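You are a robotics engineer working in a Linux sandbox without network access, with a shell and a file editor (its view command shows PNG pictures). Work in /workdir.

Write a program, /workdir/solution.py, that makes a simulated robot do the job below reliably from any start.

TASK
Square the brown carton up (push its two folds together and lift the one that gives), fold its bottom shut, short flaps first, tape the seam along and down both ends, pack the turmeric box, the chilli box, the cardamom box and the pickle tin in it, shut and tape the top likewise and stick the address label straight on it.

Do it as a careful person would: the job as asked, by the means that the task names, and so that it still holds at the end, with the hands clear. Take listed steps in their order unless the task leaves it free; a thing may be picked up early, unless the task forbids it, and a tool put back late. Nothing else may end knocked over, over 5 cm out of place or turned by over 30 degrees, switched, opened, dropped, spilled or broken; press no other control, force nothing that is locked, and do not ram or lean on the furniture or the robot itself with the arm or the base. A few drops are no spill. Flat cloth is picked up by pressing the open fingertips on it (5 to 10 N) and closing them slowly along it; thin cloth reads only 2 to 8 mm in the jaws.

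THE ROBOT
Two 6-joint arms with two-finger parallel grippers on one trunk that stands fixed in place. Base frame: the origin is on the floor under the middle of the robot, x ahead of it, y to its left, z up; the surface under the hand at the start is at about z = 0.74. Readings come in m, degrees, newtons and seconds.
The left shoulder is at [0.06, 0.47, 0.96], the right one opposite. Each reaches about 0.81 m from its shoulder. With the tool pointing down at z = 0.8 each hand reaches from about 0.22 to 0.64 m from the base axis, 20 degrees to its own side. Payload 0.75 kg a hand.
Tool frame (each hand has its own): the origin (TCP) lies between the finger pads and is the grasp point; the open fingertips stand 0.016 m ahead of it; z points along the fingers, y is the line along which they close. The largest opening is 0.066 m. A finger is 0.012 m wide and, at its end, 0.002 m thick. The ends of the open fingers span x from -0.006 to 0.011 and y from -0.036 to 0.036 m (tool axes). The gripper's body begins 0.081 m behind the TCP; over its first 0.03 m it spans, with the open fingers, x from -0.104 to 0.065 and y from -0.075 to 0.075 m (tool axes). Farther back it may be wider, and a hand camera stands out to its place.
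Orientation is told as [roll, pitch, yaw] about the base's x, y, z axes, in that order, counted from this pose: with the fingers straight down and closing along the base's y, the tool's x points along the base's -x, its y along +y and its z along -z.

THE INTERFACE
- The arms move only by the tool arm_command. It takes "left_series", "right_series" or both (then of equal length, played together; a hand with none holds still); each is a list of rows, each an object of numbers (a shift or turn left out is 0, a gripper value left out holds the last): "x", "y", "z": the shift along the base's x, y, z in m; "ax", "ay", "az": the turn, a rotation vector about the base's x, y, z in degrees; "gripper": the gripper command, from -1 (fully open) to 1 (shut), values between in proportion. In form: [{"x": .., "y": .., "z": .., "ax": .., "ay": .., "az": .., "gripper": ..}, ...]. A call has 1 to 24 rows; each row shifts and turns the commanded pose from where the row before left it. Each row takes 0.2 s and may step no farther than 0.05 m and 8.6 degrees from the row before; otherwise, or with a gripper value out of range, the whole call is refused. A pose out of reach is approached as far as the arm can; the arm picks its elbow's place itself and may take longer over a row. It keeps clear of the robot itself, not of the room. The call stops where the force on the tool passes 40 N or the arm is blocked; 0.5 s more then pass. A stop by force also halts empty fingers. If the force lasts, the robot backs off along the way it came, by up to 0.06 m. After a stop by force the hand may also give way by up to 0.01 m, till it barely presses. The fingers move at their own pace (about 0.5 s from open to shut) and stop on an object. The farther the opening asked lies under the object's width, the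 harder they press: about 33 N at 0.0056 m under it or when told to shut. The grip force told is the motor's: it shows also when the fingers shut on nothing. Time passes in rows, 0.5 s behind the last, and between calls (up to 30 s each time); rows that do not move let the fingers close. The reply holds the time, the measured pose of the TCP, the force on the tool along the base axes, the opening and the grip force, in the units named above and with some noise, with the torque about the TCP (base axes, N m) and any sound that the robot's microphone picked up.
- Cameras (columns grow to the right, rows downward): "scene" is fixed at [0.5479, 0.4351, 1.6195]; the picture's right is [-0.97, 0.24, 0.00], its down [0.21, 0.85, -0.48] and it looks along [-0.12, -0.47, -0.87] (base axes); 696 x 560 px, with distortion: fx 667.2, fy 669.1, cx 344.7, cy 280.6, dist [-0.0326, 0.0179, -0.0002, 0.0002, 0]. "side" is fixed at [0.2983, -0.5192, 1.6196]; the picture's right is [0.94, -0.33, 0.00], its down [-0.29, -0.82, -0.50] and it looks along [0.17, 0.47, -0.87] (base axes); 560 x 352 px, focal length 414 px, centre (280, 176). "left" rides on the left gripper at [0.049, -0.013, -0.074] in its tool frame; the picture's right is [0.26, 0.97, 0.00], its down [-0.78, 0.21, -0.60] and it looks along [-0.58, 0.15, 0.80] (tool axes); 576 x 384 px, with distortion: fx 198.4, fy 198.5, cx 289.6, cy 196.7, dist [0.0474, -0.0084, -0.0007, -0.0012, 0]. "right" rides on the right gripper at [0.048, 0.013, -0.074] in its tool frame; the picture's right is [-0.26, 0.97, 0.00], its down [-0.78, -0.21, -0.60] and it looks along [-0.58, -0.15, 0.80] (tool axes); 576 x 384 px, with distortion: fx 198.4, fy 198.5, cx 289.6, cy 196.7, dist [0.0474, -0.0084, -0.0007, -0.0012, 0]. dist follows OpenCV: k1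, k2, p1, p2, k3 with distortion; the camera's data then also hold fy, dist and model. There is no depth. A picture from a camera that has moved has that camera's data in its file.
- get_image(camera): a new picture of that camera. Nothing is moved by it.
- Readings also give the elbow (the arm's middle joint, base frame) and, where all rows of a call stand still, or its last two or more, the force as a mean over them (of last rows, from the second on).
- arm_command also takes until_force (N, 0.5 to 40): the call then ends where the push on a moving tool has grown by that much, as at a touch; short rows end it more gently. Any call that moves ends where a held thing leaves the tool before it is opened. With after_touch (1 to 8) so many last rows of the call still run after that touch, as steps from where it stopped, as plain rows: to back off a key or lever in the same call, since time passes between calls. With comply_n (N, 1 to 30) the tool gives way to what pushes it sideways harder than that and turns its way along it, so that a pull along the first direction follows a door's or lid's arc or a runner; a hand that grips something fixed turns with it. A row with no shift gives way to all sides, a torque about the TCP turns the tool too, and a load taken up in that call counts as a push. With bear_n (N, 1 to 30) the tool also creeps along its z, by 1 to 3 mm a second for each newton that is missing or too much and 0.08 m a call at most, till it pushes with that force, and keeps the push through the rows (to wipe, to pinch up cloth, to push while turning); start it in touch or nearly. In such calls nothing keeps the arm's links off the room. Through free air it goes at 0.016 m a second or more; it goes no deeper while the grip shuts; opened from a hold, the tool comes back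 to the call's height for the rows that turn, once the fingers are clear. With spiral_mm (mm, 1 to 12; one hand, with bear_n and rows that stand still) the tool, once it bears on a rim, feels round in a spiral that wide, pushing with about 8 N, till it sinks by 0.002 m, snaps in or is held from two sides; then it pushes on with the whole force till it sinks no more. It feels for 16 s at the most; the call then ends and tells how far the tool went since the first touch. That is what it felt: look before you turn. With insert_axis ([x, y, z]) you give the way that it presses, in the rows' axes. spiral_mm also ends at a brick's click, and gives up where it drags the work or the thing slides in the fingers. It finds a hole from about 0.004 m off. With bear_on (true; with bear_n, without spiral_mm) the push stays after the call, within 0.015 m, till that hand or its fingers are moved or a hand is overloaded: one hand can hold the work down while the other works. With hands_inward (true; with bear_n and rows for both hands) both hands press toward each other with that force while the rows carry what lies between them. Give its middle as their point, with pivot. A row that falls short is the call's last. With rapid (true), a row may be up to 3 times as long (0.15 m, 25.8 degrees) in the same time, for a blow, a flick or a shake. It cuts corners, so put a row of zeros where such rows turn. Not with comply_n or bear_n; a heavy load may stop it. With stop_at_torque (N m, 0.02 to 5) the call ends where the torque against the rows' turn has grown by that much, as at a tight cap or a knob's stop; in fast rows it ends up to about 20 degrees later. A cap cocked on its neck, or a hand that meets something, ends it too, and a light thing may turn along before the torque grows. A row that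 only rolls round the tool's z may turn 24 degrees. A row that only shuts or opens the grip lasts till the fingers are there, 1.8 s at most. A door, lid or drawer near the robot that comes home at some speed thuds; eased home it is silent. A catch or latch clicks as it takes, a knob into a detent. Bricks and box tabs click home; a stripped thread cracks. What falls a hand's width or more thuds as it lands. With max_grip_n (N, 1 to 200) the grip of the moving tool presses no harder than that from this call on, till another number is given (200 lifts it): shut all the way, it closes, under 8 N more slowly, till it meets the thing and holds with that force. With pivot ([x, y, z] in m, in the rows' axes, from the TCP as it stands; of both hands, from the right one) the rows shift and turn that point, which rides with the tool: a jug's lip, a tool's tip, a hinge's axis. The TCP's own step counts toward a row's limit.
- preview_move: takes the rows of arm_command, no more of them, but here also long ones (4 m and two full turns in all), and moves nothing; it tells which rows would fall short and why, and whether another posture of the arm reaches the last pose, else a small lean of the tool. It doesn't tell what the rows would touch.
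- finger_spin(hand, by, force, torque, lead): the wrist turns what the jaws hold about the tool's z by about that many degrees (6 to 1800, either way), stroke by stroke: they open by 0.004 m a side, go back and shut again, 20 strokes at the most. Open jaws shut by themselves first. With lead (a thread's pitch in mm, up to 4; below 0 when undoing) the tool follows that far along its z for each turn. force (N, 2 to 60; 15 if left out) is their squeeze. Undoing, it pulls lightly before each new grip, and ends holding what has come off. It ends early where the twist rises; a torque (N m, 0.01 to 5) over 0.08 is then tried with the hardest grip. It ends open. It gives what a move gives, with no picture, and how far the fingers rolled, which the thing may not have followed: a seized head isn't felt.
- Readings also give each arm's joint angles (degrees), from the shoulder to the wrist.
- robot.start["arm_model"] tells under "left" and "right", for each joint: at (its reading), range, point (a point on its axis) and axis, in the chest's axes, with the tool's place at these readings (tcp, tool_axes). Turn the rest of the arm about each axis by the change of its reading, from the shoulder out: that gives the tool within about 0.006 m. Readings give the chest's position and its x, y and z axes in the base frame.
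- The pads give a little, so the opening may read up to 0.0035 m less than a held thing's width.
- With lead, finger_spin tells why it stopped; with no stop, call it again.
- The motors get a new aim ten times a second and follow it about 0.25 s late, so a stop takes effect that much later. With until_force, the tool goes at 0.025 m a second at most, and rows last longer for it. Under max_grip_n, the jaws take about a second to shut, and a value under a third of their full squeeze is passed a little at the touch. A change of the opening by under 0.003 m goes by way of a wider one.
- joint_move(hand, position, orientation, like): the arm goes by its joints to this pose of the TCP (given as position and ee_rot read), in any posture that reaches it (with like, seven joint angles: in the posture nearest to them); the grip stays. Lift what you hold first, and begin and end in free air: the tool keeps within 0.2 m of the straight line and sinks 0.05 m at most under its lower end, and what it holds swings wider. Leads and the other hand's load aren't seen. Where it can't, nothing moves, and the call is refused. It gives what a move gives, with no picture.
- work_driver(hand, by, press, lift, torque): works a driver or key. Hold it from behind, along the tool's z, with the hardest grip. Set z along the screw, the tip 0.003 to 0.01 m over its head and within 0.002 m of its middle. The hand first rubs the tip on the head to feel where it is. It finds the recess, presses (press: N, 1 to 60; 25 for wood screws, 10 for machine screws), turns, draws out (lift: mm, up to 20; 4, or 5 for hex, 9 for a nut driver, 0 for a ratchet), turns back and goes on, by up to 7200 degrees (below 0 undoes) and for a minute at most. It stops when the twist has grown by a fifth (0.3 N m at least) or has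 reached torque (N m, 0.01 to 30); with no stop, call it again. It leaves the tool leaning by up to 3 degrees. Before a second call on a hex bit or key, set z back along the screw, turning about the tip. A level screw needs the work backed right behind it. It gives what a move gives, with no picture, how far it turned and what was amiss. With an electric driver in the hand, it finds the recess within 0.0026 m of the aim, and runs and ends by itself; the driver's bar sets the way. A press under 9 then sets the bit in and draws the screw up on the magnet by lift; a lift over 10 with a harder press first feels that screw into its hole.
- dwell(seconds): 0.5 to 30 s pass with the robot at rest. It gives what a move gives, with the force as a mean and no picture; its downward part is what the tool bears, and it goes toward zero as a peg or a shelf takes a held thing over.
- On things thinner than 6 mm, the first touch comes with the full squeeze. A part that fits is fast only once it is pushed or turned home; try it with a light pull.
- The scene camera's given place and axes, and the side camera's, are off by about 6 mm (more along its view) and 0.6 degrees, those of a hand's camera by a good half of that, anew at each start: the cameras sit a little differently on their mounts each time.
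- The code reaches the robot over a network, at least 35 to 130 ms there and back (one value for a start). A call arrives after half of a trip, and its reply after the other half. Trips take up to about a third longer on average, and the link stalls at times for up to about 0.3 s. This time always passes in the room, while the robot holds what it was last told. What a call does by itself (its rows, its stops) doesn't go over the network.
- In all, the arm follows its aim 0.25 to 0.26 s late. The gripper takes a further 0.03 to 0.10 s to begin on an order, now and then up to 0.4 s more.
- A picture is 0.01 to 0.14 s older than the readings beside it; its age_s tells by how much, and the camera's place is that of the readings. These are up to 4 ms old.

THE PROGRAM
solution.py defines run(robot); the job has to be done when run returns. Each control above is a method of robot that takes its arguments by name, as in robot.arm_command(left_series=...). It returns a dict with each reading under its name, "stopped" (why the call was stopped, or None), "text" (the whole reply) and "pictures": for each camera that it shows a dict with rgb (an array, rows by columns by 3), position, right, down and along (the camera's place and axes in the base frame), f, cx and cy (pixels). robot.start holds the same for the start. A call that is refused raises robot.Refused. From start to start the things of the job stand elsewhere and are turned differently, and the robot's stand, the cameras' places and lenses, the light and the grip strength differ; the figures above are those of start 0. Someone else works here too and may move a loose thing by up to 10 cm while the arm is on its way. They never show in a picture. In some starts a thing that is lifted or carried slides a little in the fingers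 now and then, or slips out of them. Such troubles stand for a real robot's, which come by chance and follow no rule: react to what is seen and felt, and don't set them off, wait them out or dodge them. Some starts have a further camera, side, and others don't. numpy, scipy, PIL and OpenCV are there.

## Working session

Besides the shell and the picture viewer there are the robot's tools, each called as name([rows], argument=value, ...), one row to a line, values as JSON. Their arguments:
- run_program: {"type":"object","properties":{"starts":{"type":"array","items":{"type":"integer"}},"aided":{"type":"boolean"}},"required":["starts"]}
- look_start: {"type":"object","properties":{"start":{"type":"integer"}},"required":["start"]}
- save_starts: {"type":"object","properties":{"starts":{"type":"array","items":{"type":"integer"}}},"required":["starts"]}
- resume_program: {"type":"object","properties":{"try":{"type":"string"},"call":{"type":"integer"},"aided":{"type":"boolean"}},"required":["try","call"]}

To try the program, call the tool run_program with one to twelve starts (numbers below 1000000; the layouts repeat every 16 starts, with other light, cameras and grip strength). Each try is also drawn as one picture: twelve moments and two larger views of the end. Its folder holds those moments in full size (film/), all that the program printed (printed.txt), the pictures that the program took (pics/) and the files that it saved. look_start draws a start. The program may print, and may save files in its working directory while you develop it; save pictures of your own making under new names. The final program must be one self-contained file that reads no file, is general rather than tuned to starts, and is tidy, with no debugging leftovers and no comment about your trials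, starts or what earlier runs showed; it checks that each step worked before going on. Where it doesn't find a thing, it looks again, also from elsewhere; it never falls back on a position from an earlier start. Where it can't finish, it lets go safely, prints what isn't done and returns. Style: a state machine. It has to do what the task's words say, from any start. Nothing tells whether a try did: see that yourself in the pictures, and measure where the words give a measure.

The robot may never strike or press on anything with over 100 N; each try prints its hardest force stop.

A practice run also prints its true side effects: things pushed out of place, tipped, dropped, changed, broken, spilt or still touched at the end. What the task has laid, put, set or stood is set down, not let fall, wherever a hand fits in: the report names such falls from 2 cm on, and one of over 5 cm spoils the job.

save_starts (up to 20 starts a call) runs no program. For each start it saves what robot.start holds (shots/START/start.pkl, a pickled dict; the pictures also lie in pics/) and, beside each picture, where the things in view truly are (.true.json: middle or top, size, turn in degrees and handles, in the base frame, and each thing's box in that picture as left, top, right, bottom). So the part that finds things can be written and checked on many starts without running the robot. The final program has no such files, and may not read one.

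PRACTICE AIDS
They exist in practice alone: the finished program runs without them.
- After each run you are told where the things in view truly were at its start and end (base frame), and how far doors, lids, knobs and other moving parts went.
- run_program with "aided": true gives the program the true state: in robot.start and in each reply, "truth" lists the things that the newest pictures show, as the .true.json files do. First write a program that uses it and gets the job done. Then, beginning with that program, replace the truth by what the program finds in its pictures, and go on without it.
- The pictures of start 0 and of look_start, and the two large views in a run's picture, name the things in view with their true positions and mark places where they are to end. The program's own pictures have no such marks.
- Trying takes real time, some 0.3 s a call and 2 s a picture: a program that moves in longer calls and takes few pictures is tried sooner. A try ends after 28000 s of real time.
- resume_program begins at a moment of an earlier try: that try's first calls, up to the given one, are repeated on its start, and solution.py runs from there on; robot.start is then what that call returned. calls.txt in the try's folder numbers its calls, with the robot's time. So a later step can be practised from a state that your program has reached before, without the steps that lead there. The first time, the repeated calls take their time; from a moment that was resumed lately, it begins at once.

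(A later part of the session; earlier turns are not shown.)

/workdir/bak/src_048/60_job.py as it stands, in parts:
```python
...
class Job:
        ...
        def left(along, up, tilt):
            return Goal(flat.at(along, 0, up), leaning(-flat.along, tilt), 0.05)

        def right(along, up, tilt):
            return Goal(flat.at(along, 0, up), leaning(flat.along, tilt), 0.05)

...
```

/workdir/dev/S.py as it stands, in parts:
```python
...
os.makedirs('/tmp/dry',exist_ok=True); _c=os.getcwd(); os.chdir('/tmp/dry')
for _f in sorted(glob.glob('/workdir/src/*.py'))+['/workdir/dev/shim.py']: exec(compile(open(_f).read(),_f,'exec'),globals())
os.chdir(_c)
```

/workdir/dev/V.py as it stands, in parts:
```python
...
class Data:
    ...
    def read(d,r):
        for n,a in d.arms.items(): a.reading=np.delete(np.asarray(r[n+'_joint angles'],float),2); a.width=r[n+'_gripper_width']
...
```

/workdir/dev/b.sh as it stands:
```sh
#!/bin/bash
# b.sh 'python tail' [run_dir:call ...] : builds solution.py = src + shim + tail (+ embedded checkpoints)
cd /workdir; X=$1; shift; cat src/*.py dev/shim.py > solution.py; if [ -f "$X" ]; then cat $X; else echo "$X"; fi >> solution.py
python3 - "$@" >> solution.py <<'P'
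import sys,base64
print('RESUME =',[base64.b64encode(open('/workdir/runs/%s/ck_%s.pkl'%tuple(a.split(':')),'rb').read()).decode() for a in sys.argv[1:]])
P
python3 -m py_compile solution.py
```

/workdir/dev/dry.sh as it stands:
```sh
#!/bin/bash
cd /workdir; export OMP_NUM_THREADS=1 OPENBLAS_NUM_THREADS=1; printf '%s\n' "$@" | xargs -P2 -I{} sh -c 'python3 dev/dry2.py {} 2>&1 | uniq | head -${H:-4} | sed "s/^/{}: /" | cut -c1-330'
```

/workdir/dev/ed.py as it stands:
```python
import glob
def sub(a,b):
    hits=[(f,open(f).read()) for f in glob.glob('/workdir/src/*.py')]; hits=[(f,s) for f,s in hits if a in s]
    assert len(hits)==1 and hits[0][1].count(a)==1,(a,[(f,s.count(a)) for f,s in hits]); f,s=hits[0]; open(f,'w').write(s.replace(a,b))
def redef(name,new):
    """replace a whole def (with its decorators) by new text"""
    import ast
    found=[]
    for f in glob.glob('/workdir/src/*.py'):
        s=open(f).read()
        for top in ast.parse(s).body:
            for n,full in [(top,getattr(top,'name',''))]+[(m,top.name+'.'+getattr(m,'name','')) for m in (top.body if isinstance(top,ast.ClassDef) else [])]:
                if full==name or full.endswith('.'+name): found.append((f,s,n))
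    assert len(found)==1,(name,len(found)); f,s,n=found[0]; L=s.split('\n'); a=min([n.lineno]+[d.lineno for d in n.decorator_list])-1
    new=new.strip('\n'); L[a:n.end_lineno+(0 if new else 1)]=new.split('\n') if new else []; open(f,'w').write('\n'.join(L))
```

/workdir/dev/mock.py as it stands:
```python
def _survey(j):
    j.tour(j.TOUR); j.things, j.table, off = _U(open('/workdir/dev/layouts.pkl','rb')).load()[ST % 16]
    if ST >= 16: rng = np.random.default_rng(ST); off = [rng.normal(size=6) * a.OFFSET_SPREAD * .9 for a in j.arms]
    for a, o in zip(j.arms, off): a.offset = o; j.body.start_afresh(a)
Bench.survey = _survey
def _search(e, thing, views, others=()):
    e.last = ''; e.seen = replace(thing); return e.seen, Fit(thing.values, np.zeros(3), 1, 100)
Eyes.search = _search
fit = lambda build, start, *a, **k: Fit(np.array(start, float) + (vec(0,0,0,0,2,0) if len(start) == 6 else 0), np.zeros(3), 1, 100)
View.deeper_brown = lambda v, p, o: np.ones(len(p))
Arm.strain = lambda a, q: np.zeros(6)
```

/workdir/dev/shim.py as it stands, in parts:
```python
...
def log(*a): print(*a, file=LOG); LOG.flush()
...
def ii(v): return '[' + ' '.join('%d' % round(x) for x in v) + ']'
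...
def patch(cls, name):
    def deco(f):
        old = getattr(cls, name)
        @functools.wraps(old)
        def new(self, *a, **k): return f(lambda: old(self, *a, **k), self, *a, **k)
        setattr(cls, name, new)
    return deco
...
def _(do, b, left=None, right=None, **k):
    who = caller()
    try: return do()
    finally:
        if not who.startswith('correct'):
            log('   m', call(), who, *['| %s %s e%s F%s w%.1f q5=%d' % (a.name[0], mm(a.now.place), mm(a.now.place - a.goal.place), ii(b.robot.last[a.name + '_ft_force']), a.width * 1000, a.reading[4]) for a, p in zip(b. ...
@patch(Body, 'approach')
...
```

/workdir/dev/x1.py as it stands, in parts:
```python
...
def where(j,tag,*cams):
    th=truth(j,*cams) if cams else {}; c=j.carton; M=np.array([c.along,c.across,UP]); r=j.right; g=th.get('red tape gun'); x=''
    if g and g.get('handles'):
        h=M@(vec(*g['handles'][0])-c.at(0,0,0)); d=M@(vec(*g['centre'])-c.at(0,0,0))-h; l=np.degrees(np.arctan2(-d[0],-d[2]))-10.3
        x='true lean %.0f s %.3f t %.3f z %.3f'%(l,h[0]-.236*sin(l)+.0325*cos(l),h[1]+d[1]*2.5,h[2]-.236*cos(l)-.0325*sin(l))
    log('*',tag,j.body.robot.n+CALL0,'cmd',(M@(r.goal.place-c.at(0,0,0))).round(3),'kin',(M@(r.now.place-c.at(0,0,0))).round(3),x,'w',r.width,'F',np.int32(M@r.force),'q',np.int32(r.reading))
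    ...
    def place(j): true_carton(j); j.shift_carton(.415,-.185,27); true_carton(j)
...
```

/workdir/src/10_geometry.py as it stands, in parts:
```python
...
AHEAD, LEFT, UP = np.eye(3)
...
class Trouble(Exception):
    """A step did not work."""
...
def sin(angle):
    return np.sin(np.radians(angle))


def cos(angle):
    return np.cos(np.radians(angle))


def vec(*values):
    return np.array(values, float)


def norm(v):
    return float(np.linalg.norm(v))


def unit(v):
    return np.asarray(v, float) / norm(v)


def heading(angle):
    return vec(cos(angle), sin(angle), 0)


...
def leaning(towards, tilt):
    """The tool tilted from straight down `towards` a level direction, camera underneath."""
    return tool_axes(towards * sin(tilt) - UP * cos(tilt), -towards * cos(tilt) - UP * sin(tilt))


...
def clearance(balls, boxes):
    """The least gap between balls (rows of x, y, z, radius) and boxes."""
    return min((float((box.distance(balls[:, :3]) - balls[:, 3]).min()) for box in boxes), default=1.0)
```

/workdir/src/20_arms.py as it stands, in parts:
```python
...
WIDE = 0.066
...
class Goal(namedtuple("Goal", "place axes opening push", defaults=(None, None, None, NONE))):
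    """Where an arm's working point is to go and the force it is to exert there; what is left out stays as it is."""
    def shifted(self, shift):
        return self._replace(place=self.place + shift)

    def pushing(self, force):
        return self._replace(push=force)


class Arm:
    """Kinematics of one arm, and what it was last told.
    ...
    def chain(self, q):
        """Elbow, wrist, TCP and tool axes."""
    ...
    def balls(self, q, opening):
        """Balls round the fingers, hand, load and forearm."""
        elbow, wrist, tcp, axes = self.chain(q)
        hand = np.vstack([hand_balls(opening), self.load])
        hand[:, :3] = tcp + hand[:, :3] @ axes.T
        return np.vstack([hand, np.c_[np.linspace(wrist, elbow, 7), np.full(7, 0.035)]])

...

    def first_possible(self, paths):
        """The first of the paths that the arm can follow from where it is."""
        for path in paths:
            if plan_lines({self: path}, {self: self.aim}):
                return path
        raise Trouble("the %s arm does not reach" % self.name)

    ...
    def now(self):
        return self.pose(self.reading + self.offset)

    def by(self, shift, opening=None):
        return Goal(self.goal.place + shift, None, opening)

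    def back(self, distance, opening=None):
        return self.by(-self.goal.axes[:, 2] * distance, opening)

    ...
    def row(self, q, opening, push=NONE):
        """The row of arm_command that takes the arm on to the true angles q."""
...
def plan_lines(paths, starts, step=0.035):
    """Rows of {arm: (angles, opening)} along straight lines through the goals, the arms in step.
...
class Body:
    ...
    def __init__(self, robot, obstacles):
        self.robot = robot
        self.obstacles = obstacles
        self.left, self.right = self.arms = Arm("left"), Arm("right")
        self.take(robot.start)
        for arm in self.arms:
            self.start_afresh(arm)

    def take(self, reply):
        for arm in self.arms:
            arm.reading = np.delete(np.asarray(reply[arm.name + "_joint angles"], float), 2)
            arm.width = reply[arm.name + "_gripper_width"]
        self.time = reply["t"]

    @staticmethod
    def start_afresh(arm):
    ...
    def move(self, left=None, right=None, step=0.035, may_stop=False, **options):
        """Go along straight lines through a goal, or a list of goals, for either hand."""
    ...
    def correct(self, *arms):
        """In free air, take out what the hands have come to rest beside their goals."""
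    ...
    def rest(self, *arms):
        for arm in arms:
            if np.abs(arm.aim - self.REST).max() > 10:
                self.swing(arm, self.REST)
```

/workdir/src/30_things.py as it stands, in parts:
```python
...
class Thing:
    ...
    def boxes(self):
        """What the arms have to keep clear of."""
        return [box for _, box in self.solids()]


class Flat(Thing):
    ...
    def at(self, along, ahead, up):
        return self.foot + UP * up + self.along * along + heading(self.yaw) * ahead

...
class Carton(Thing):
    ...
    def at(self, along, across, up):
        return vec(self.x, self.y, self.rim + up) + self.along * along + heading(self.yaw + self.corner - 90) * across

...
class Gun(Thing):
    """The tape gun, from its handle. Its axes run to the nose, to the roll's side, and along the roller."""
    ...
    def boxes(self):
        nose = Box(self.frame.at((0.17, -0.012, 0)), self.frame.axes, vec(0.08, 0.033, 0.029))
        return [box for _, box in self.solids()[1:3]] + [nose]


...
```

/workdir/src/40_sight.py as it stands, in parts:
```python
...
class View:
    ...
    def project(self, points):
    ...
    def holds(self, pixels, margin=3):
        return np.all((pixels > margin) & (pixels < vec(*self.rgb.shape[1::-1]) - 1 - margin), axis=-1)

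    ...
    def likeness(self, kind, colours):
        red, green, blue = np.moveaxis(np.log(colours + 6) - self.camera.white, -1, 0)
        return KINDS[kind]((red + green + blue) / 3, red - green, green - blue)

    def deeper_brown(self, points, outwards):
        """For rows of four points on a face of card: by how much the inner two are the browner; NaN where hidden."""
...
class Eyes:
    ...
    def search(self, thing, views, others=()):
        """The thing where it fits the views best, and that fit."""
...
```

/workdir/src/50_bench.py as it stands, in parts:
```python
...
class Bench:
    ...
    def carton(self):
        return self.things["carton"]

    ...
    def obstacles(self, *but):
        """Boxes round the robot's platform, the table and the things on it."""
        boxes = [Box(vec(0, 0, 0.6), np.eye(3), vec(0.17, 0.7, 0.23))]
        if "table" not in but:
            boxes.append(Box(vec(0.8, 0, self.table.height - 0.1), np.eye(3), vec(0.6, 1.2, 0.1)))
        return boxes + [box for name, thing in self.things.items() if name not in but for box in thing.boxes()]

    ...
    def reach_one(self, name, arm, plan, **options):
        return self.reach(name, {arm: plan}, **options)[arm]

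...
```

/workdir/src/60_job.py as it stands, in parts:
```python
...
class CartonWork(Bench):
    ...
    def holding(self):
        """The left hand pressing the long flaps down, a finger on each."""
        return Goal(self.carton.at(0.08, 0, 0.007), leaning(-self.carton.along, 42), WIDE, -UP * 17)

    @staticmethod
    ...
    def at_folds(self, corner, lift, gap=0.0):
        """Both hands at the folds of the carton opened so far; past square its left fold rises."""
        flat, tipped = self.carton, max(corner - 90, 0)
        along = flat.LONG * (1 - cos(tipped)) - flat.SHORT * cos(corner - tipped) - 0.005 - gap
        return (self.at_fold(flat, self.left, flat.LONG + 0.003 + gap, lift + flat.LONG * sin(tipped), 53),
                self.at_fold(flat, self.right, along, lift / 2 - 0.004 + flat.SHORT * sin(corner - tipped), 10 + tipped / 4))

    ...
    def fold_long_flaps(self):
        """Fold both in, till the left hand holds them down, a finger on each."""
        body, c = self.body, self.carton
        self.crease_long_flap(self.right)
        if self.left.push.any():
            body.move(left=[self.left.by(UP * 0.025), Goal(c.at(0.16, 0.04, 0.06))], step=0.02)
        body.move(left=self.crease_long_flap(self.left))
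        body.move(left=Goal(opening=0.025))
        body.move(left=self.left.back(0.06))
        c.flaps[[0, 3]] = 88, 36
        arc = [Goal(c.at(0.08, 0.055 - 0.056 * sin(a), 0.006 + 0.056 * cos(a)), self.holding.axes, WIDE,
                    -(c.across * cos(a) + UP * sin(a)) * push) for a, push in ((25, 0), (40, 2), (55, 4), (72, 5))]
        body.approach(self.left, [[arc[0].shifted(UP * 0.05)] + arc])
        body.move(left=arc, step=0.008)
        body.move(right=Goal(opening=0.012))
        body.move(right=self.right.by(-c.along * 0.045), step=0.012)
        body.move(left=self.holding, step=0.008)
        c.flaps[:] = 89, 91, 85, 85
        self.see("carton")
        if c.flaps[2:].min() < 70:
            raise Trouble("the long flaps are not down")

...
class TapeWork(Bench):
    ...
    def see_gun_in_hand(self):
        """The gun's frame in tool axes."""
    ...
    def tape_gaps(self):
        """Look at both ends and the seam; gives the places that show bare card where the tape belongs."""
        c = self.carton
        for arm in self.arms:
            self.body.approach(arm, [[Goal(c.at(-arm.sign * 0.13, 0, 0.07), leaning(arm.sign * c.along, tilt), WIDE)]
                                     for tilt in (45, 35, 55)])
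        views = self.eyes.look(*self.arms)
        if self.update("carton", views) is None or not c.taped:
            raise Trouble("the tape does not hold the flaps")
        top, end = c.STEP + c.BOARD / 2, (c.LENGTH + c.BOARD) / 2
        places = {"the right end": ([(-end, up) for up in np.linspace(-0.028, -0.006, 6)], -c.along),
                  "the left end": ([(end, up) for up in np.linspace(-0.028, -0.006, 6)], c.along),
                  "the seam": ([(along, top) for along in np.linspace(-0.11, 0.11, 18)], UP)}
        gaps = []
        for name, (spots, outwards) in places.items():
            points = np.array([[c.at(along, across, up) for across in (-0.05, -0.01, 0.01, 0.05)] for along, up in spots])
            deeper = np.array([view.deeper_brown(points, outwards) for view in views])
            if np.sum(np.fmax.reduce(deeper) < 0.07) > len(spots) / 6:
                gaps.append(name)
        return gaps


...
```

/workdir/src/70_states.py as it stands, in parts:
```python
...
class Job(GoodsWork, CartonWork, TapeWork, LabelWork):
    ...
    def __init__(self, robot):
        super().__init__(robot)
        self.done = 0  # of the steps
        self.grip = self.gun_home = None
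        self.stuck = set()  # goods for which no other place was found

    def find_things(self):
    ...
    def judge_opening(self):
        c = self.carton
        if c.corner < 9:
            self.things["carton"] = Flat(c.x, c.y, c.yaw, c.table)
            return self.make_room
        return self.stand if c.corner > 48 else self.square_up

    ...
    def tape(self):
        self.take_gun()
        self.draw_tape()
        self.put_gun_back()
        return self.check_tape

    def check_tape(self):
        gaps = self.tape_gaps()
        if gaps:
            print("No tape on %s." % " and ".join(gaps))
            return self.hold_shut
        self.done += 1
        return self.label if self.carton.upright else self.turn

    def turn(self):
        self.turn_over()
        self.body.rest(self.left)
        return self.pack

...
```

```bash
cd /workdir; sed -n 95,112p src/40_sight.py; cat dev/dry2.py; grep -h "heard" runs/054_start5/log.txt | head -30; grep -n -A28 "== tape" runs/054_start5/log.txt | grep "draw_tape\|see_gun\|heard" | cut -c1-200
```

```text
    def deeper_brown(self, points, outwards):
        """For rows of four points on a face of card: by how much the inner two are the browner; NaN where hidden."""
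        pixels = self.project(points)
        colours = self.colours(pixels)
        brown = np.log((colours[..., 0] + 6) / (colours[..., 2] + 6))
        plain = self.holds(pixels) & (self.likeness("card", colours) + self.likeness("tape", colours) > 0.6)
        facing = unit(self.place - points[0, 0]) @ outwards > 0.2
        return np.where(plain.all(axis=1) & facing, brown[:, 1:3].min(axis=1) - brown[:, ::3].mean(axis=1), np.nan)

    def outline(self, solids):
        """Points on the outline of the coloured solids: solid, place in it, place, tangent and way out."""
        found = []
        for index, (kind, solid) in enumerate(solids):
            spacing = max(0.003, 4 * norm(solid.middle - self.place) / self.focal[0], solid.half.max() / 15)
            local, tangents = solid.outline(self.place, spacing)
            points = solid.at(local)
            out = np.cross(tangents, points - self.place)
            out *= (np.sign(np.sum(out * (points - solid.middle), axis=1)) / np.linalg.norm(out, axis=1))[:, None]
"""dry run of solution.py on a kinematic fake: dry2.py START [START...] or run:call"""
import sys,os,pickle,numpy as np,json,glob,types,traceback,time
arg=sys.argv[1]; D='/tmp/dry/'+arg.replace(':','_'); os.makedirs(D,exist_ok=True); os.chdir(D)
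M=types.ModuleType('solution'); sys.modules['solution']=M; M.DRY=True; exec(compile(open('/workdir/solution.py').read(),'/workdir/solution.py','exec'),M.__dict__)
ST=int(arg.split(':')[0].split('start')[-1])
class Fake:
    class Refused(Exception): pass
    def __init__(s):
        s.start=pickle.load(open('/workdir/shots/%d/start.pkl'%(ST%32),'rb'))
        if ':' in arg:
            r,c=arg.split(':'); s.start.update(M._U(open(f'/workdir/runs/{r}/ck_{c}.pkl','rb')).load()[2])
        s.L=dict(s.start); s.A={h:M.Arm(h) for h in ('left','right')}; s.q={h:np.delete(s.start[h+'_joint angles'],2) for h in s.A}
        for a in s.A.values(): a.point=np.zeros(3); a.LOW=a.LOW-4; a.HIGH=a.HIGH+4
        s.c={h:s.A[h].pose(s.q[h]) for h in s.A}
    def arm_command(s,**k):
        names=[f.name for f in traceback.extract_stack()]
        for h,a in s.A.items():
            for r in k.get(h+'_series',[]):
                s.c[h]=M.Goal(s.c[h].place+[r.get(x,0) for x in 'xyz'],M.turn([r.get('a'+x,0) for x in 'xyz'])@s.c[h].axes)
                P=a.postures(s.c[h])
                if not P: M.log('  !! fake: out of reach',h,M.ii(s.q[h]))
                c=min(P or [s.q[h]],key=lambda q:abs(q-s.q[h]).sum()); s.q[h]=np.clip(s.q[h],c-a.FRICTION,c+a.FRICTION)
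                if 'gripper' in r:
                    w=round((1-r['gripper'])*.033,4)
                    if w==0:
                        f=sys._getframe()
                        while f and f.f_code.co_name!='lift_good': f=f.f_back
                        w=f.f_locals['good'].size[1] if f else .0217 if 'take_gun' in names else .0024 if 'crease_long_flap' in names else .0065 if 'fold_short_flaps' in names else 0
                    s.L[h+'_gripper_width']=w
            s.L[h+'_joint angles']=list(np.insert(s.q[h],2,0))
        s.L['t']=round(s.L['t']+.2*len(k.get('left_series') or k.get('right_series'))+.8,1); s.L['stopped']=None
        return dict(s.L)
    def joint_move(s,hand,like,**k):
        s.q[hand]=np.delete(like,2); s.c[hand]=s.A[hand].pose(s.q[hand]); s.L[hand+'_joint angles']=like; s.L['t']+=2; return dict(s.L)
    def dwell(s,**k): return dict(s.L)
    def get_image(s,**k): s.pics=getattr(s,'pics',0)+1; return {'pictures':s.start.get('pictures')}
exec(open('/workdir/dev/mock.py').read(),M.__dict__); M.ST=ST
F=Fake(); M.run(F); print(arg,'dry ok, t',F.L['t'],'pics',F.pics,'cpu %.0f'%time.process_time(), dict(M.SEEN))
  heard 222 rip, rip
  heard 223 rip
  heard 224 rip, rip, rip
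  heard 228 rip, rip, rip
  heard 229 rip, rip
  heard 230 rip
  heard 231 snap
  heard 559 rip, rip
  heard 560 rip
  heard 561 rip, rip, rip
  heard 565 rip, rip, rip
  heard 566 rip, rip
  heard 567 rip
  heard 568 snap
113-  see_gun_in_hand 215 ('(188 30 -19)', '[0 4 0]') cpu 0.1
114-   a 217 draw_tape:1676 r (495 -338 881) e(0 0 -1) [0 3 131 -39 -54 38] 3.3s
116-  heard 222 rip, rip
117-   m 222 draw_tape:1678 | r (472 -292 956) e(-3 11 3) F[1 -1 -11] w21.6 q5=-38
118-  heard 223 rip
119-   m 223 draw_tape:1679 | r (468 -280 941) e(4 1 1) F[7 0 7] w21.6 q5=-39
120-  heard 224 rip, rip, rip
121-   m 224 draw_tape:1682 | r (418 -204 942) e(-2 -2 1) F[4 2 3] w21.6 q5=-34
122-   m 225 draw_tape:1687 | l (425 -71 957) e(-3 3 0) F[-10 8 0] w10.3 q5=62
123-   m 227 draw_tape:1689 | l (434 -98 934) e(-3 0 0) F[1 -1 14] w10.3 q5=61
124-  heard 228 rip, rip, rip
125-   m 228 draw_tape:1690 | r (374 -117 942) e(2 -2 1) F[0 -5 4] w21.6 q5=-42
126-  heard 229 rip, rip
127-  heard 230 rip
128-   m 230 draw_tape:1691 | r (363 -92 895) e(13 -18 5) F[-3 5 0] w24.3 q5=-60
129-  heard 231 snap
130-   m 231 draw_tape:1692 | r (327 -26 983) e(5 -4 0) F[1 0 -10] w23.2 q5=-52
131-   m 232 draw_tape:1694 | l (457 -13 983) e(-1 -2 3) F[12 -8 -1] w10.3 q5=68
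308-  see_gun_in_hand 552 ('(190 30 -26)', '[-1 5 0]') cpu 0.1
309-   a 554 draw_tape:1676 r (486 -337 798) e(1 -1 -1) [1 16 137 -27 -71 23] 3.7s
311-  heard 559 rip, rip
312-   m 559 draw_tape:1678 | r (465 -291 873) e(-4 10 3) F[1 -1 -11] w19.4 q5=-55
313-  heard 560 rip
314-   m 560 draw_tape:1679 | r (461 -282 856) e(4 -4 -1) F[6 -1 8] w19.4 q5=-57
315-  heard 561 rip, rip, rip
316-   m 561 draw_tape:1682 | r (420 -203 855) e(2 -5 -2) F[-4 -5 6] w19.4 q5=-56
317-   m 562 draw_tape:1687 | l (425 -67 879) e(-4 0 4) F[-8 7 2] w10.2 q5=57
318-   m 564 draw_tape:1689 | l (438 -89 850) e(1 2 0) F[-3 3 14] w10.2 q5=55
319-  heard 565 rip, rip, rip
320-   m 565 draw_tape:1690 | r (375 -110 856) e(1 -2 -1) F[-2 -7 4] w19.4 q5=-59
321-  heard 566 rip, rip
322-  heard 567 rip
323-   m 567 draw_tape:1691 | r (366 -87 809) e(12 -21 2) F[-4 2 2] w20.5 q5=-67
324-  heard 568 snap
325-   m 568 draw_tape:1692 | r (335 -21 897) e(7 -7 -3) F[2 0 -10] w19.8 q5=-60
326-   m 569 draw_tape:1694 | l (460 -4 900) e(5 0 4) F[11 -7 -3] w10.2 q5=62
```

```bash
cd /workdir; for s in 4 14 3; do echo == $s; grep -h "  X" runs/056_start$s/log.txt | cut -c1-190; done
```

```text
== 4
  X grip 22.4
  X -80 2  T-0.24 w22.1  | (-140 -79) T-0.30 w22.1  | (-140 -43) T-0.43 w22.1  | (-139 -9) T-0.45 w22.1 
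  X -80 3  T-0.20 w22.1  | (-140 -78) T-0.34 w22.1  | (-140 -43) T-0.46 w22.1  | (-139 -7) T-0.43 w22.1 rip | snap
  X -50 2  T-0.16 w22.1  | (-137 -76) T-0.47 w22.1  | (-135 -43) T-0.56 w22.0  | (-134 -8) T-0.51 w22.0 
  X -50 3  T-0.15 w22.0  | (-134 -78) T-0.48 w22.1  | (-131 -42) T-0.59 w22.5  | (-131 -8) T-0.53 w22.5 
  X -50 4  T-0.13 w22.5  | (-131 -74) T-0.56 w22.8  | (-125 -40) T-0.60 w23.8  | (-125 -4) T-0.46 w23.6 
  X -50 5  T-0.12 w23.6  | (-125 -75) T-0.58 w23.6  | (-123 -38) T-0.75 w24.0  | (-121 -4) T-0.70 w24.0 
  X -50 6  T-0.13 w23.6  | (-123 -73) T-0.58 w24.2  | (-117 -39) T-0.73 w25.0  | (-116 -4) T-0.52 w25.3 
  X -22 3  T-0.03 w21.8  | (-127 -75) T-0.48 w22.8  | (-125 -42) T-0.56 w22.9  | (-125 -6) T-0.52 w22.9 
  X -22 4  T-0.04 w21.7  | (-124 -72) T-0.59 w23.1  | (-122 -38) T-0.56 w23.5  | (-120 -3) T-0.45 w23.5 
  X -22 5  T0.00 w22.0  | (-118 -73) T-0.74 w23.7  | (-115 -39) T-0.65 w23.9  | (-113 -3) T-0.50 w24.3 
  X -22 6  T-0.05 w21.8  | (-111 -70) T-0.71 w24.9  | (-110 -36) T-0.59 w25.0  | (-108 -1) T-0.71 w25.0 
  X -80 3 skew15 T-0.34 w21.7  | (-142 -78) T-0.44 w21.7  | (-141 -45) T-0.60 w21.8  | (-140 -8) T-0.53 w21.9 rip | snap
  X -80 3 twist-6 T-0.32 w21.9  | (-138 -78) T-0.46 w21.8  | (-137 -41) T-0.60 w21.9  | (-136 -6) T-0.55 w21.9 rip | snap
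  X -80 3 twist6 T-0.29 w21.9  | (-140 -75) T-0.43 w22.3  | (-137 -41) T-0.57 w22.4  | (-130 -7) T-0.49 w22.5 
  X -80 5 twist6 T-0.34 w22.5  | (-119 -79) T-0.34 w22.7  | (-116 -42) T-0.45 w22.4  | (-116 -7) T-0.39 w22.3 
  XX Halt() ['tape:1884', 'draw_tape:2119']
== 14
== 3
  X grip 33.4
  X -80 2  T-0.23 w19.9  | (-135 -81) T-0.25 w20.1  | (-134 -45) T-0.46 w20.1  | (-133 -12) T-0.48 w20.1 
  X -80 3  T-0.23 w20.1  | (-135 -76) T-0.31 w20.1  | (-134 -42) T-0.50 w20.1  | (-133 -6) T-0.52 w20.1 rip, rip | snap
  X -50 2  T-0.17 w19.8  | (-134 -78) T-0.31 w19.8  | (-134 -45) T-0.57 w19.6  | (-133 -7) T-0.51 w19.6 
  X -50 3  T-0.11 w19.6  | (-134 -76) T-0.37 w19.6  | (-133 -40) T-0.65 w19.6  | (-133 -3) T-0.64 w19.6 rip | snap
  X -22 3  T0.06 w19.7  | (-133 -75) T-0.61 w19.7  | (-132 -41) T-0.94 w19.6 rip | (-131 -4) T-0.96 w19.6 rip | snap
  X -80 3 skew15 T-0.24 w19.8  | (-134 -78) T-0.22 w19.8  | (-134 -44) T-0.40 w19.8  | (-134 -8) T-0.44 w19.8 
  X -80 5 skew15 T-0.26 w19.8  | (-135 -79) T-0.37 w19.8  | (-134 -42) T-0.50 w19.8 rip | (-134 -9) T-0.52 w19.8 rip | snap
  X -80 3 twist-6 T-0.21 w19.8  | (-137 -78) T-0.22 w19.8  | (-137 -41) T-0.49 w19.8  | (-136 -5) T-0.53 w19.8 rip, rip | snap
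  X -80 3 twist6 T-0.28 w19.8  | (-136 -80) T-0.25 w19.8  | (-135 -44) T-0.44 w19.8  | (-135 -8) T-0.45 w19.8 rip | snap
  XX Halt() ['tape:1884', 'draw_tape:2119']grep: runs/056_start14/log.txt: No such file or directory
```

```bash
cd /workdir; cp -r src bak/src_056; python3 - <<'P'
exec(open('/workdir/dev/ed.py').read())
sub('''        self.left, self.right = self.arms = Arm("left"), Arm("right")
        self.take''','''        self.left, self.right = self.arms = Arm("left"), Arm("right")
        self.heard = ""
        self.take''')
sub('''        self.time = reply["t"]
''','''        self.time = reply["t"]
        self.heard += str(reply.get("heard") or "")
''')
sub('''Goal(self.carton.at(0.08, 0, 0.007), leaning(-self.carton.along, 42), WIDE, -UP * 17)''',
    '''Goal(c.at(0.074, 0, 0.007), leaning(-c.along, 42), WIDE, -UP * 16 - c.along * 2)''')
sub('''a finger on each."""
        return Goal(''','''a finger on each."""
        c = self.carton
        return Goal(''')
sub("arc = [Goal(c.at(0.08, 0.055","arc = [Goal(c.at(0.074, 0.055")
redef('draw_tape','''
    def roller(self, jaws, along, up, lean, push_along=0.0, push_up=0.0, skew=0):
        """The gun with its roller in the seam's plane, and its handle leaning towards the left end."""
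        c = self.carton
        nose = -UP * cos(lean) - c.along * sin(lean)
        axes = turn(c.along * skew) @ np.column_stack([nose, np.cross(-c.across, nose), -c.across])
        return Goal(c.at(along, 0, up), axes @ jaws.axes.T, None, c.along * push_along + UP * push_up)

    def roll_up(self, roller, push):
        """Up the right end. On both ends the gun lies as flat as there is room for, so that the push does not wrench it."""
        low, high = (-61, -78) if self.carton.upright else (-84, -84)
        return [roller(-0.16, -0.042, low), roller(-0.136, -0.042, low, push), roller(-0.136, -0.008, high, push, 1),
                roller(-0.134, 0.01, high, 4, 1), roller(-0.128, 0.03, high)]

    @staticmethod
    def roll_down(roller, lean, skew, push):
        """Over the left edge and down that end."""
        roller = partial(roller, skew=skew)
        return [roller(0.124, 0.018, 5, 2, -7, skew=0), roller(0.14, 0.02, 12, 2, skew=0), roller(0.165, 0.02, 25, skew=0),
                roller(0.165, 0.004, 50), roller(0.15, -0.006, lean), roller(0.136, -0.008, lean, -push, -1),
                roller(0.136, -0.016 - lean / 3100, lean, -push, -1.5)]

    def hold_beside_seam(self):
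        """The left hand makes way for the gun and holds the carton down by its far flap."""
        body, c = self.body, self.carton
        on = Goal(c.at(0.075, 0.064, 0.011))
        aside = self.left.first_possible(
            [Goal(c.at(0.08, 0, 0.03)), Goal(c.at(0.1, 0.068, 0.035), leaning(-heading(c.yaw + slant), 63), 0.01),
             on.shifted(UP * 0.009), on.pushing(-UP * 15), Goal(c.at(0.06, 0.064, 0))] for slant in range(48, 75, 4))
        body.move(left=aside[:2])
        body.correct(self.left)
        body.move(left=aside[2:4], step=0.01)

    def draw_tape(self, push):
        """Roll up the right end, along the seam and down the left end, and cut."""
        body, c, jaws = self.body, self.carton, self.see_gun_in_hand()
        self.right.point, roller = jaws.at(Gun.ROLLER), partial(self.roller, jaws)
        self.reach_one("carton", self.right, lambda: [self.roll_up(roller, push)])
        for harder in (0, 2.5):
            body.heard = ""
            body.move(right=self.roll_up(roller, push + harder), step=0.005)
            if "rip" in body.heard:
                break
            body.move(right=self.right.by(-c.along * 0.035))
        else:
            raise Trouble("the tape does not take on the right end")
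        body.move(right=roller(-0.12, 0.032, -3))
        body.move(right=[roller(-0.108, 0.03, -3), roller(-0.106, 0.018, -3), roller(-0.1, 0.018, -3, 1, -8)], step=0.005)
        if self.right.now.place[2] < c.rim + 0.006:
            raise Trouble("the roller slid off the edge")
        body.move(right=roller(-0.015, 0.018, -6, 1, -8), step=0.008)
        self.hold_beside_seam()
        body.move(right=roller(0.09, 0.018, 0, 1, -8), step=0.008)
        ways = [self.roll_down(roller, *pose, push) for pose in ((80, 0), (74, 0), (74, 8), (72, 14), (66, 14), (54, 8))]
        body.move(right=self.right.first_possible(ways, self.obstacles("carton")), step=0.006)
        body.move(right=[self.right.by(c.along * 0.003), roller(0.14, -0.038, 38), roller(0.16, -0.05, 14),
                         roller(0.19, -0.055, 14), roller(0.195, 0.06, 20)], step=0.012)
        c.flaps[:] = 90
        body.move(left=self.left.back(0.1))
        body.rest(self.left)
''')
redef('first_possible','''
    def first_possible(self, paths, boxes=()):
        """The first of the paths that the arm can follow from where it is, clear of the boxes."""
        for path in paths:
            rows = plan_lines({self: path}, {self: self.aim})
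            if rows and all(clearance(self.balls(row[self][0], self.width), boxes) > 0.004 for row in rows):
                return path
        raise Trouble("the %s arm does not reach" % self.name)
''')
sub('''        self.draw_tape()
''','''        self.draw_tape(self.tape_push)
''')
sub('''            return self.hold_shut
''','''            self.tape_push = 8.5
            return self.hold_shut
''')
sub('''        self.grip = self.gun_home = None
''','''        self.grip = self.gun_home = None
        self.tape_push = 6.5
''')
redef('deeper_brown','''
    def tint_step(self, points, outwards):
        """For rows of four points on a face of card: how far the inner two differ in tint from the outer; NaN where hidden."""
        pixels = self.project(points)
        colours = self.colours(pixels)
        tints = np.diff(np.log(colours + 6))
        plain = self.holds(pixels) & (self.likeness("dark", colours) < 0.5)
        plain[:, ::3] &= self.likeness("card", colours[:, ::3]) > 0.6
        facing = unit(self.place - points[0, 0]) @ outwards > 0.2
        steps = np.linalg.norm(tints[:, 1:3] - tints[:, ::3].mean(axis=1, keepdims=True), axis=2).min(axis=1)
        return np.where(plain.all(axis=1) & facing, steps, np.nan)
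''')
sub('''            points = np.array([[c.at(along, across, up) for across in (-0.05, -0.01, 0.01, 0.05)] for along, up in spots])
            deeper = np.array([view.deeper_brown(points, outwards) for view in views])
            if np.sum(np.fmax.reduce(deeper) < 0.07) > len(spots) / 6:
                gaps.append(name)
''','''            points = np.array([[c.at(along, across, up) for across in (-0.045, -0.01, 0.01, 0.045)] for along, up in spots])
            steps = np.fmax.reduce([view.tint_step(points, outwards) for view in views])
            if np.sum(steps < 0.06) > min(np.sum(steps >= 0.06), 3):
                gaps.append(name)
''')
P
sed -i 's/View.deeper_brown/View.tint_step/' dev/mock.py
sed -i "s/s.L\['stopped'\]=None$/s.L['stopped']=None; s.L['heard']='rip' if 'draw_tape' in names else ''/" dev/dry2.py
cat >> dev/shim.py <<'P'
@patch(Job, 'hold_beside_seam') if hasattr(Job, 'hold_beside_seam') else (lambda f: f)
def _(do, j): return do()
@patch(Arm, 'first_possible')
def _(do, a, paths, boxes=()):
    r = do()
    if boxes: log('  way', [p is r for p in paths].index(True))
    return r
@patch(View, 'tint_step')
def _(do, v, p, o):
    r = do()
    if np.isfinite(r).any() and 'DRY' not in globals(): log('    tint', v.camera.name, ii(o * 10), ' '.join('-' if x != x else '%d' % (x * 100) for x in r))
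    return r
P
python3 - <<'P'
s=open('/workdir/dev/shim.py').read()
s=s.replace("""@patch(Job, 'hold_beside_seam') if hasattr(Job, 'hold_beside_seam') else (lambda f: f)
def _(do, j): return do()
""","")
s=s.replace("""'| %s %s e%s F%s w%.1f q5=%d' % (""","""'| %s %s e%s F%s w%.1f q5=%d T%.2f' % (""").replace("a.width * 1000, a.reading[4]) for a, p","a.width * 1000, a.reading[4], vec(*b.robot.last[a.name + '_torque']) @ a.chain(a.reading)[3][:, 2]) for a, p")
open('/workdir/dev/shim.py','w').write(s)
P
dev/b.sh "STOP = lambda j,n,k: (n=='recover' and k>3) or j.body.time>1300"; time H=3 dev/dry.sh $(seq 0 23) | grep -v "dry ok\|halted\|is done"; for s in $(seq 0 23); do echo -n "$s:" $(grep -h "  way" /tmp/dry/$s/log.txt | cut -c7-) " "; done
```

```text
0: 0 2  1: 0 1  2: 0 1  3: 0 2  4: 0 1  5: 0 1  6: 0 2  7: 0 1  8: 0 2  9: 0 2  10: 0 2  11: 0 2  12: 0 3  13: 0 1  14: 0 2  15: 0 2  16: 0 2  17: 0 1  18: 0 1  19: 0 2  20: 0 1  21: 0 1  22: 0 2  23: 0 1  
real	1m36.183s
user	2m58.986s
sys	0m3.577s
```

```bash
cd /workdir; for d in runs/05[3-6]_start*; do python3 - $d <<'P'
import sys,re
L=open(sys.argv[1]+'/log.txt').read().split('\n')
for i,l in enumerate(L):
    if l.startswith('== stand'):
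        seg=[]
        for m in L[i+1:]:
            if m.startswith('=='): break
            seg.append(m)
        s=[re.sub(r'sup.*?cpu \S+','',m)[6:] for m in seg if m.startswith('  see')]
        print(sys.argv[1][5:], re.search(r'corner \S+',s[0]).group(), '->', s[-1][:80])
P
done
```

```text
053_start0 corner 68.6 -> 107 carton moved 8.6 Carton (410 -186) yaw 24.8 corner 93.1 flaps [0 0 0 0]   | 
053_start15 corner 58.9 -> 108 carton moved 16.2 Carton (398 -190) yaw 25.6 corner 70.1 flaps [-2 -1 1 -1] 
053_start3 corner 65.0 -> 129 carton moved 18.2 Carton (401 -189) yaw 22.8 corner 92.5 flaps [1 -2 0 0]   
053_start9 corner 68.4 -> 126 carton moved 11.3 Carton (411 -186) yaw 23.9 corner 93.7 flaps [1 0 1 2]   |
054_start1 corner 58.1 -> 125 carton moved 19.3 Carton (401 -186) yaw 24.5 corner 71.5 flaps [0 -2 1 1]   
054_start10 corner 56.7 -> 178 carton moved 18.2 Carton (398 -189) yaw 24.3 corner 72.1 flaps [0 1 1 0]   |
054_start11 corner 66.8 -> 95 carton moved 5.9 Carton (413 -185) yaw 27.0 corner 90.3 flaps [-1 -2 -1 0]   
054_start13 corner 59.9 -> 95 carton moved 15.8 Carton (408 -190) yaw 25.0 corner 70.9 flaps [-1 -2 1 0]   
054_start2 corner 58.4 -> 113 carton moved 17.6 Carton (401 -188) yaw 25.4 corner 68.2 flaps [3 -3 -1 3]  
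054_start4 corner 71.0 -> 131 carton moved 8.0 Carton (428 -185) yaw 25.4 corner 92.4 flaps [0 -2 -1 0]   
054_start5 corner 57.4 -> 110 carton moved 21.0 Carton (399 -188) yaw 24.8 corner 71.1 flaps [2 -3 -1 0]  
054_start7 corner 70.2 -> 143 carton moved 8.2 Carton (421 -185) yaw 25.6 corner 92.0 flaps [0 0 -2 -1]   
054_start8 corner 57.7 -> 143 carton moved 16.7 Carton (401 -189) yaw 23.6 corner 70.3 flaps [-2 1 1 0]   
055_start1 corner 71.7 -> 129 carton moved 5.6 Carton (416 -185) yaw 27.2 corner 90.8 flaps [0 -1 0 2]   |
055_start11 corner 71.8 -> 108 carton moved 8.2 Carton (414 -184) yaw 26.5 corner 91.2 flaps [-1 -1 0 0]   
055_start12 corner 60.9 -> 142 carton moved 29.9 Carton (385 -190) yaw 29.3 corner 68.8 flaps [1 -2 0 1]   
055_start14 corner 54.4 -> 111 carton NOT SURE Carton (357 -216) yaw 41.9 corner 87.7 flaps [0 0 0 0]   | t
055_start14 corner 53.6 -> 177 carton moved 17.5 Carton (397 -190) yaw 24.7 corner 76.0 flaps [1 -1 0 1]   
055_start4 corner 60.0 -> 148 carton moved 19.6 Carton (413 -190) yaw 24.4 corner 75.8 flaps [0 0 0 0]   |
055_start6 corner 63.2 -> 112 carton moved 20.6 Carton (400 -187) yaw 22.5 corner 79.0 flaps [0 -1 0 0]   
056_start15 corner 69.9 -> 83 carton moved 6.8 Carton (409 -183) yaw 27.0 corner 91.5 flaps [0 0 2 0]   | t
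056_start3 corner 70.2 -> 142 carton moved 5.3 Carton (411 -185) yaw 27.3 corner 90.0 flaps [1 -1 0 0]   |
056_start4 corner 60.6 -> 148 carton moved 20.5 Carton (414 -190) yaw 23.4 corner 76.7 flaps [0 0 0 0]   |
056_start9 corner 69.0 -> 134 carton moved 7.8 Carton (411 -188) yaw 24.5 corner 93.2 flaps [0 0 0 1]   | 
```

```bash
cd /workdir; for d in 054_start1 055_start1 054_start4 055_start4 053_start15 056_start15 055_start14 054_start5 054_start11; do echo $d; grep -h -A2 "open_flat" runs/$d/log.txt | grep -v " a " | tail -3 | cut -c1-170;  grep -h -A1 "bend_square" runs/$d/log.txt | grep see | head -1| cut -c1-190; done
```

```text
054_start1
   m 96 open_flat:1434 | l (408 -30 746) e(15 21 -11) F[2 9 3] w50.0 q5=33 | r (400 -429 820) e(11 -22 6) F[2 -10 -1] w50.0 q5=49
   m 98 bend_square:1452 | l (405 -35 931) e(12 8 -7) F[0 6 -8] w50.0 q5=39 | r (405 -230 911) e(13 -22 -2) F[-6 -11 5] w49.9 q5=57
   m 100 bend_square:1453 | l (389 -25 746) e(-4 -2 2) F[6 -8 -7] w49.9 q5=34 | r (395 -399 893) e(5 -3 8) F[1 0 4] w49.9 q5=59
  see 105 carton moved 26.1 Tube (402 -309) yaw -1.5 corner 58.3 sup 0.53 n 266 doubt (4 8) cpu 1.0  | true (402 -192 742) y-92.0 t0 lw=58
055_start1
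   m 102 open_flat:1443 | l (418 -31 746) e(19 23 -11) F[3 10 3] w50.4 q5=34 | r (397 -429 815) e(7 -18 1) F[1 -10 -1] w50.3 q5=49
   m 104 bend_square:1461 | l (406 -44 934) e(6 2 -4) F[0 3 -6] w49.8 q5=40 | r (400 -225 905) e(5 -14 -9) F[-7 -9 -1] w50.3 q5=57
   m 106 bend_square:1462 | l (394 -30 747) e(-6 -3 3) F[6 -8 -5] w50.0 q5=35 | r (391 -400 884) e(0 -1 0) F[5 2 0] w50.3 q5=59
  see 111 carton moved 12.2 Tube (411 -289) yaw 0.3 corner 72.1 sup 0.67 n 334 doubt (5 4) cpu 0.7  | true (408 -172 742) y-90.0 t0 lw=71
054_start4
   m 104 open_flat:1434 | l (443 20 746) e(20 23 -10) F[3 10 1] w49.6 q5=40 | r (415 -379 815) e(5 -19 1) F[5 -10 0] w50.0 q5=46
   m 106 bend_square:1452 | l (432 7 935) e(8 2 -3) F[-2 4 -5] w49.9 q5=47 | r (424 -174 903) e(7 -14 -11) F[-6 -9 -2] w50.0 q5=57
   m 108 bend_square:1453 | l (419 19 746) e(-5 -6 2) F[7 -7 -7] w49.9 q5=41 | r (412 -349 884) e(1 -1 0) F[8 2 -1] w50.0 q5=58
  see 113 carton moved 12.1 Tube (431 -239) yaw -0.1 corner 71.4 sup 0.59 n 339 doubt (4 5) cpu 1.0  | true (431 -119 742) y-90.0 t0 lw=71
055_start4
   m 120 open_flat:1443 | l (482 35 748) e(12 22 -9) F[1 10 2] w50.2 q5=46 | r (457 -365 818) e(7 -21 4) F[6 -9 0] w49.9 q5=49
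   m 122 bend_square:1461 | l (481 29 933) e(10 8 -5) F[0 6 -7] w50.1 q5=54 | r (475 -164 910) e(14 -20 -4) F[-10 -12 2] w50.1 q5=61
   m 124 bend_square:1462 | l (465 37 747) e(-6 -4 3) F[8 -6 -6] w50.1 q5=46 | r (456 -334 895) e(5 -3 10) F[4 0 4] w49.9 q5=61
  see 129 carton moved 30.1 Tube (471 -252) yaw -3.3 corner 60.3 sup 0.51 n 264 doubt (4 6) cpu 0.8  | true (477 -132 742) y-93.0 t0 lw=60
053_start15
   m 79 open_flat:1402 | l (382 46 747) e(12 18 -11) F[0 10 5] w49.9 q5=32 | r (455 -346 820) e(12 -24 4) F[1 -9 -1] w49.8 q5=53
   m 81 bend_square:1420 | l (383 45 933) e(15 9 -6) F[-2 7 -8] w49.8 q5=27 | r (420 -146 913) e(19 -20 -3) F[-5 -14 5] w50.0 q5=61
   m 83 bend_square:1421 | l (369 56 748) e(5 0 3) F[5 -3 -5] w50.0 q5=34 | r (445 -313 895) e(5 -3 9) F[1 0 4] w50.0 q5=62
  see 88 carton moved 35.3 Tube (437 -228) yaw 9.6 corner 59.4 sup 0.58 n 297 doubt (4 7) cpu 1.0  | true (419 -110 742) y-81.0 t0 lw=59
056_start15
   m 54 open_flat:1443 | l (376 -3 762) e(8 10 3) F[-3 13 15] w49.7 q5=28 | r (457 -391 823) e(16 -29 8) F[2 -12 3] w50.2 q5=55
   m 56 bend_square:1461 | l (372 -4 940) e(6 1 0) F[-1 4 -5] w49.9 q5=23 | r (412 -179 911) e(12 -12 -4) F[-5 -10 0] w50.0 q5=62
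   m 58 bend_square:1462 | l (362 8 760) e(1 -7 15) F[4 -5 0] w49.8 q5=30 | r (441 -350 886) e(3 1 -1) F[0 1 3] w50.0 q5=62
  see 63 carton moved 5.6 Tube (430 -241) yaw 11.6 corner 70.2 sup 0.58 n 285 doubt (5 7) cpu 0.8  | true (408 -126 742) y-79.0 t0 lw=70
055_start14
   m 83 open_flat:1443 | l (389 -37 747) e(1 14 -11) F[-1 7 4] w50.3 q5=23 | r (495 -420 819) e(7 -27 4) F[1 -8 -2] w50.0 q5=66
   m 85 bend_square:1461 | l (387 -41 933) e(2 2 -6) F[-3 5 -6] w49.7 q5=21 | r (445 -223 913) e(13 -21 -2) F[-7 -10 2] w50.0 q5=69
   m 87 bend_square:1462 | l (375 -26 747) e(-4 -2 2) F[4 -7 -5] w50.1 q5=25 | r (486 -384 887) e(2 -2 1) F[-5 0 0] w50.1 q5=69
  see 92 carton moved 9.3 Tube (464 -282) yaw 16.0 corner 54.7 sup 0.60 n 301 doubt (5 7) cpu 0.7  | true (427 -166 742) y-74.0 t0 lw=54
054_start5
   m 80 open_flat:1434 | l (417 -16 746) e(19 26 -11) F[2 10 2] w50.1 q5=43 | r (356 -411 818) e(7 -15 3) F[1 -10 1] w49.9 q5=40
   m 82 bend_square:1452 | l (413 -22 931) e(14 12 -8) F[1 6 -8] w50.0 q5=51 | r (386 -215 909) e(10 -17 -6) F[-8 -12 2] w49.9 q5=50
   m 84 bend_square:1453 | l (399 -12 745) e(-3 3 1) F[6 -7 -6] w50.0 q5=44 | r (357 -386 892) e(6 -2 7) F[1 2 3] w49.8 q5=53
  see 89 carton moved 21.2 Tube (381 -296) yaw -7.7 corner 57.6 sup 0.62 n 309 doubt (4 7) cpu 0.9  | true (395 -177 742) y-97.0 t0 lw=57
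054_start11
   m 62 open_flat:1434 | l (392 50 756) e(16 17 -3) F[-1 16 12] w49.4 q5=37 | r (386 -350 819) e(11 -25 4) F[3 -16 4] w49.7 q5=41
   m 64 bend_square:1452 | l (384 42 933) e(8 2 -7) F[0 3 -8] w50.0 q5=39 | r (385 -138 909) e(9 -13 -6) F[-6 -10 0] w50.3 q5=53
   m 66 bend_square:1453 | l (374 55 748) e(-3 -5 2) F[5 -5 -6] w50.0 q5=39 | r (377 -315 890) e(2 -2 3) F[6 4 -1] w49.8 q5=54
  see 71 carton moved 2.9 Tube (388 -202) yaw -0.1 corner 67.2 sup 0.68 n 345 doubt (4 4) cpu 0.8  | true (393 -85 742) y-90.0 t0 lw=67
```

```bash
cd /workdir; python3 - <<'P'
exec(open('/workdir/dev/ed.py').read())
sub("lift / 2 - 0.004 + flat.SHORT","lift / 2 - 0.015 + flat.SHORT")
sub("c.corner > 48","c.corner > 54")
P
dev/b.sh "STOP = lambda j,n,k: (n=='recover' and k>3) or j.body.time>1300"; H=3 dev/dry.sh $(seq 0 15) | grep -v "dry ok\|halted\|is done"
```

```text
(no output)
```

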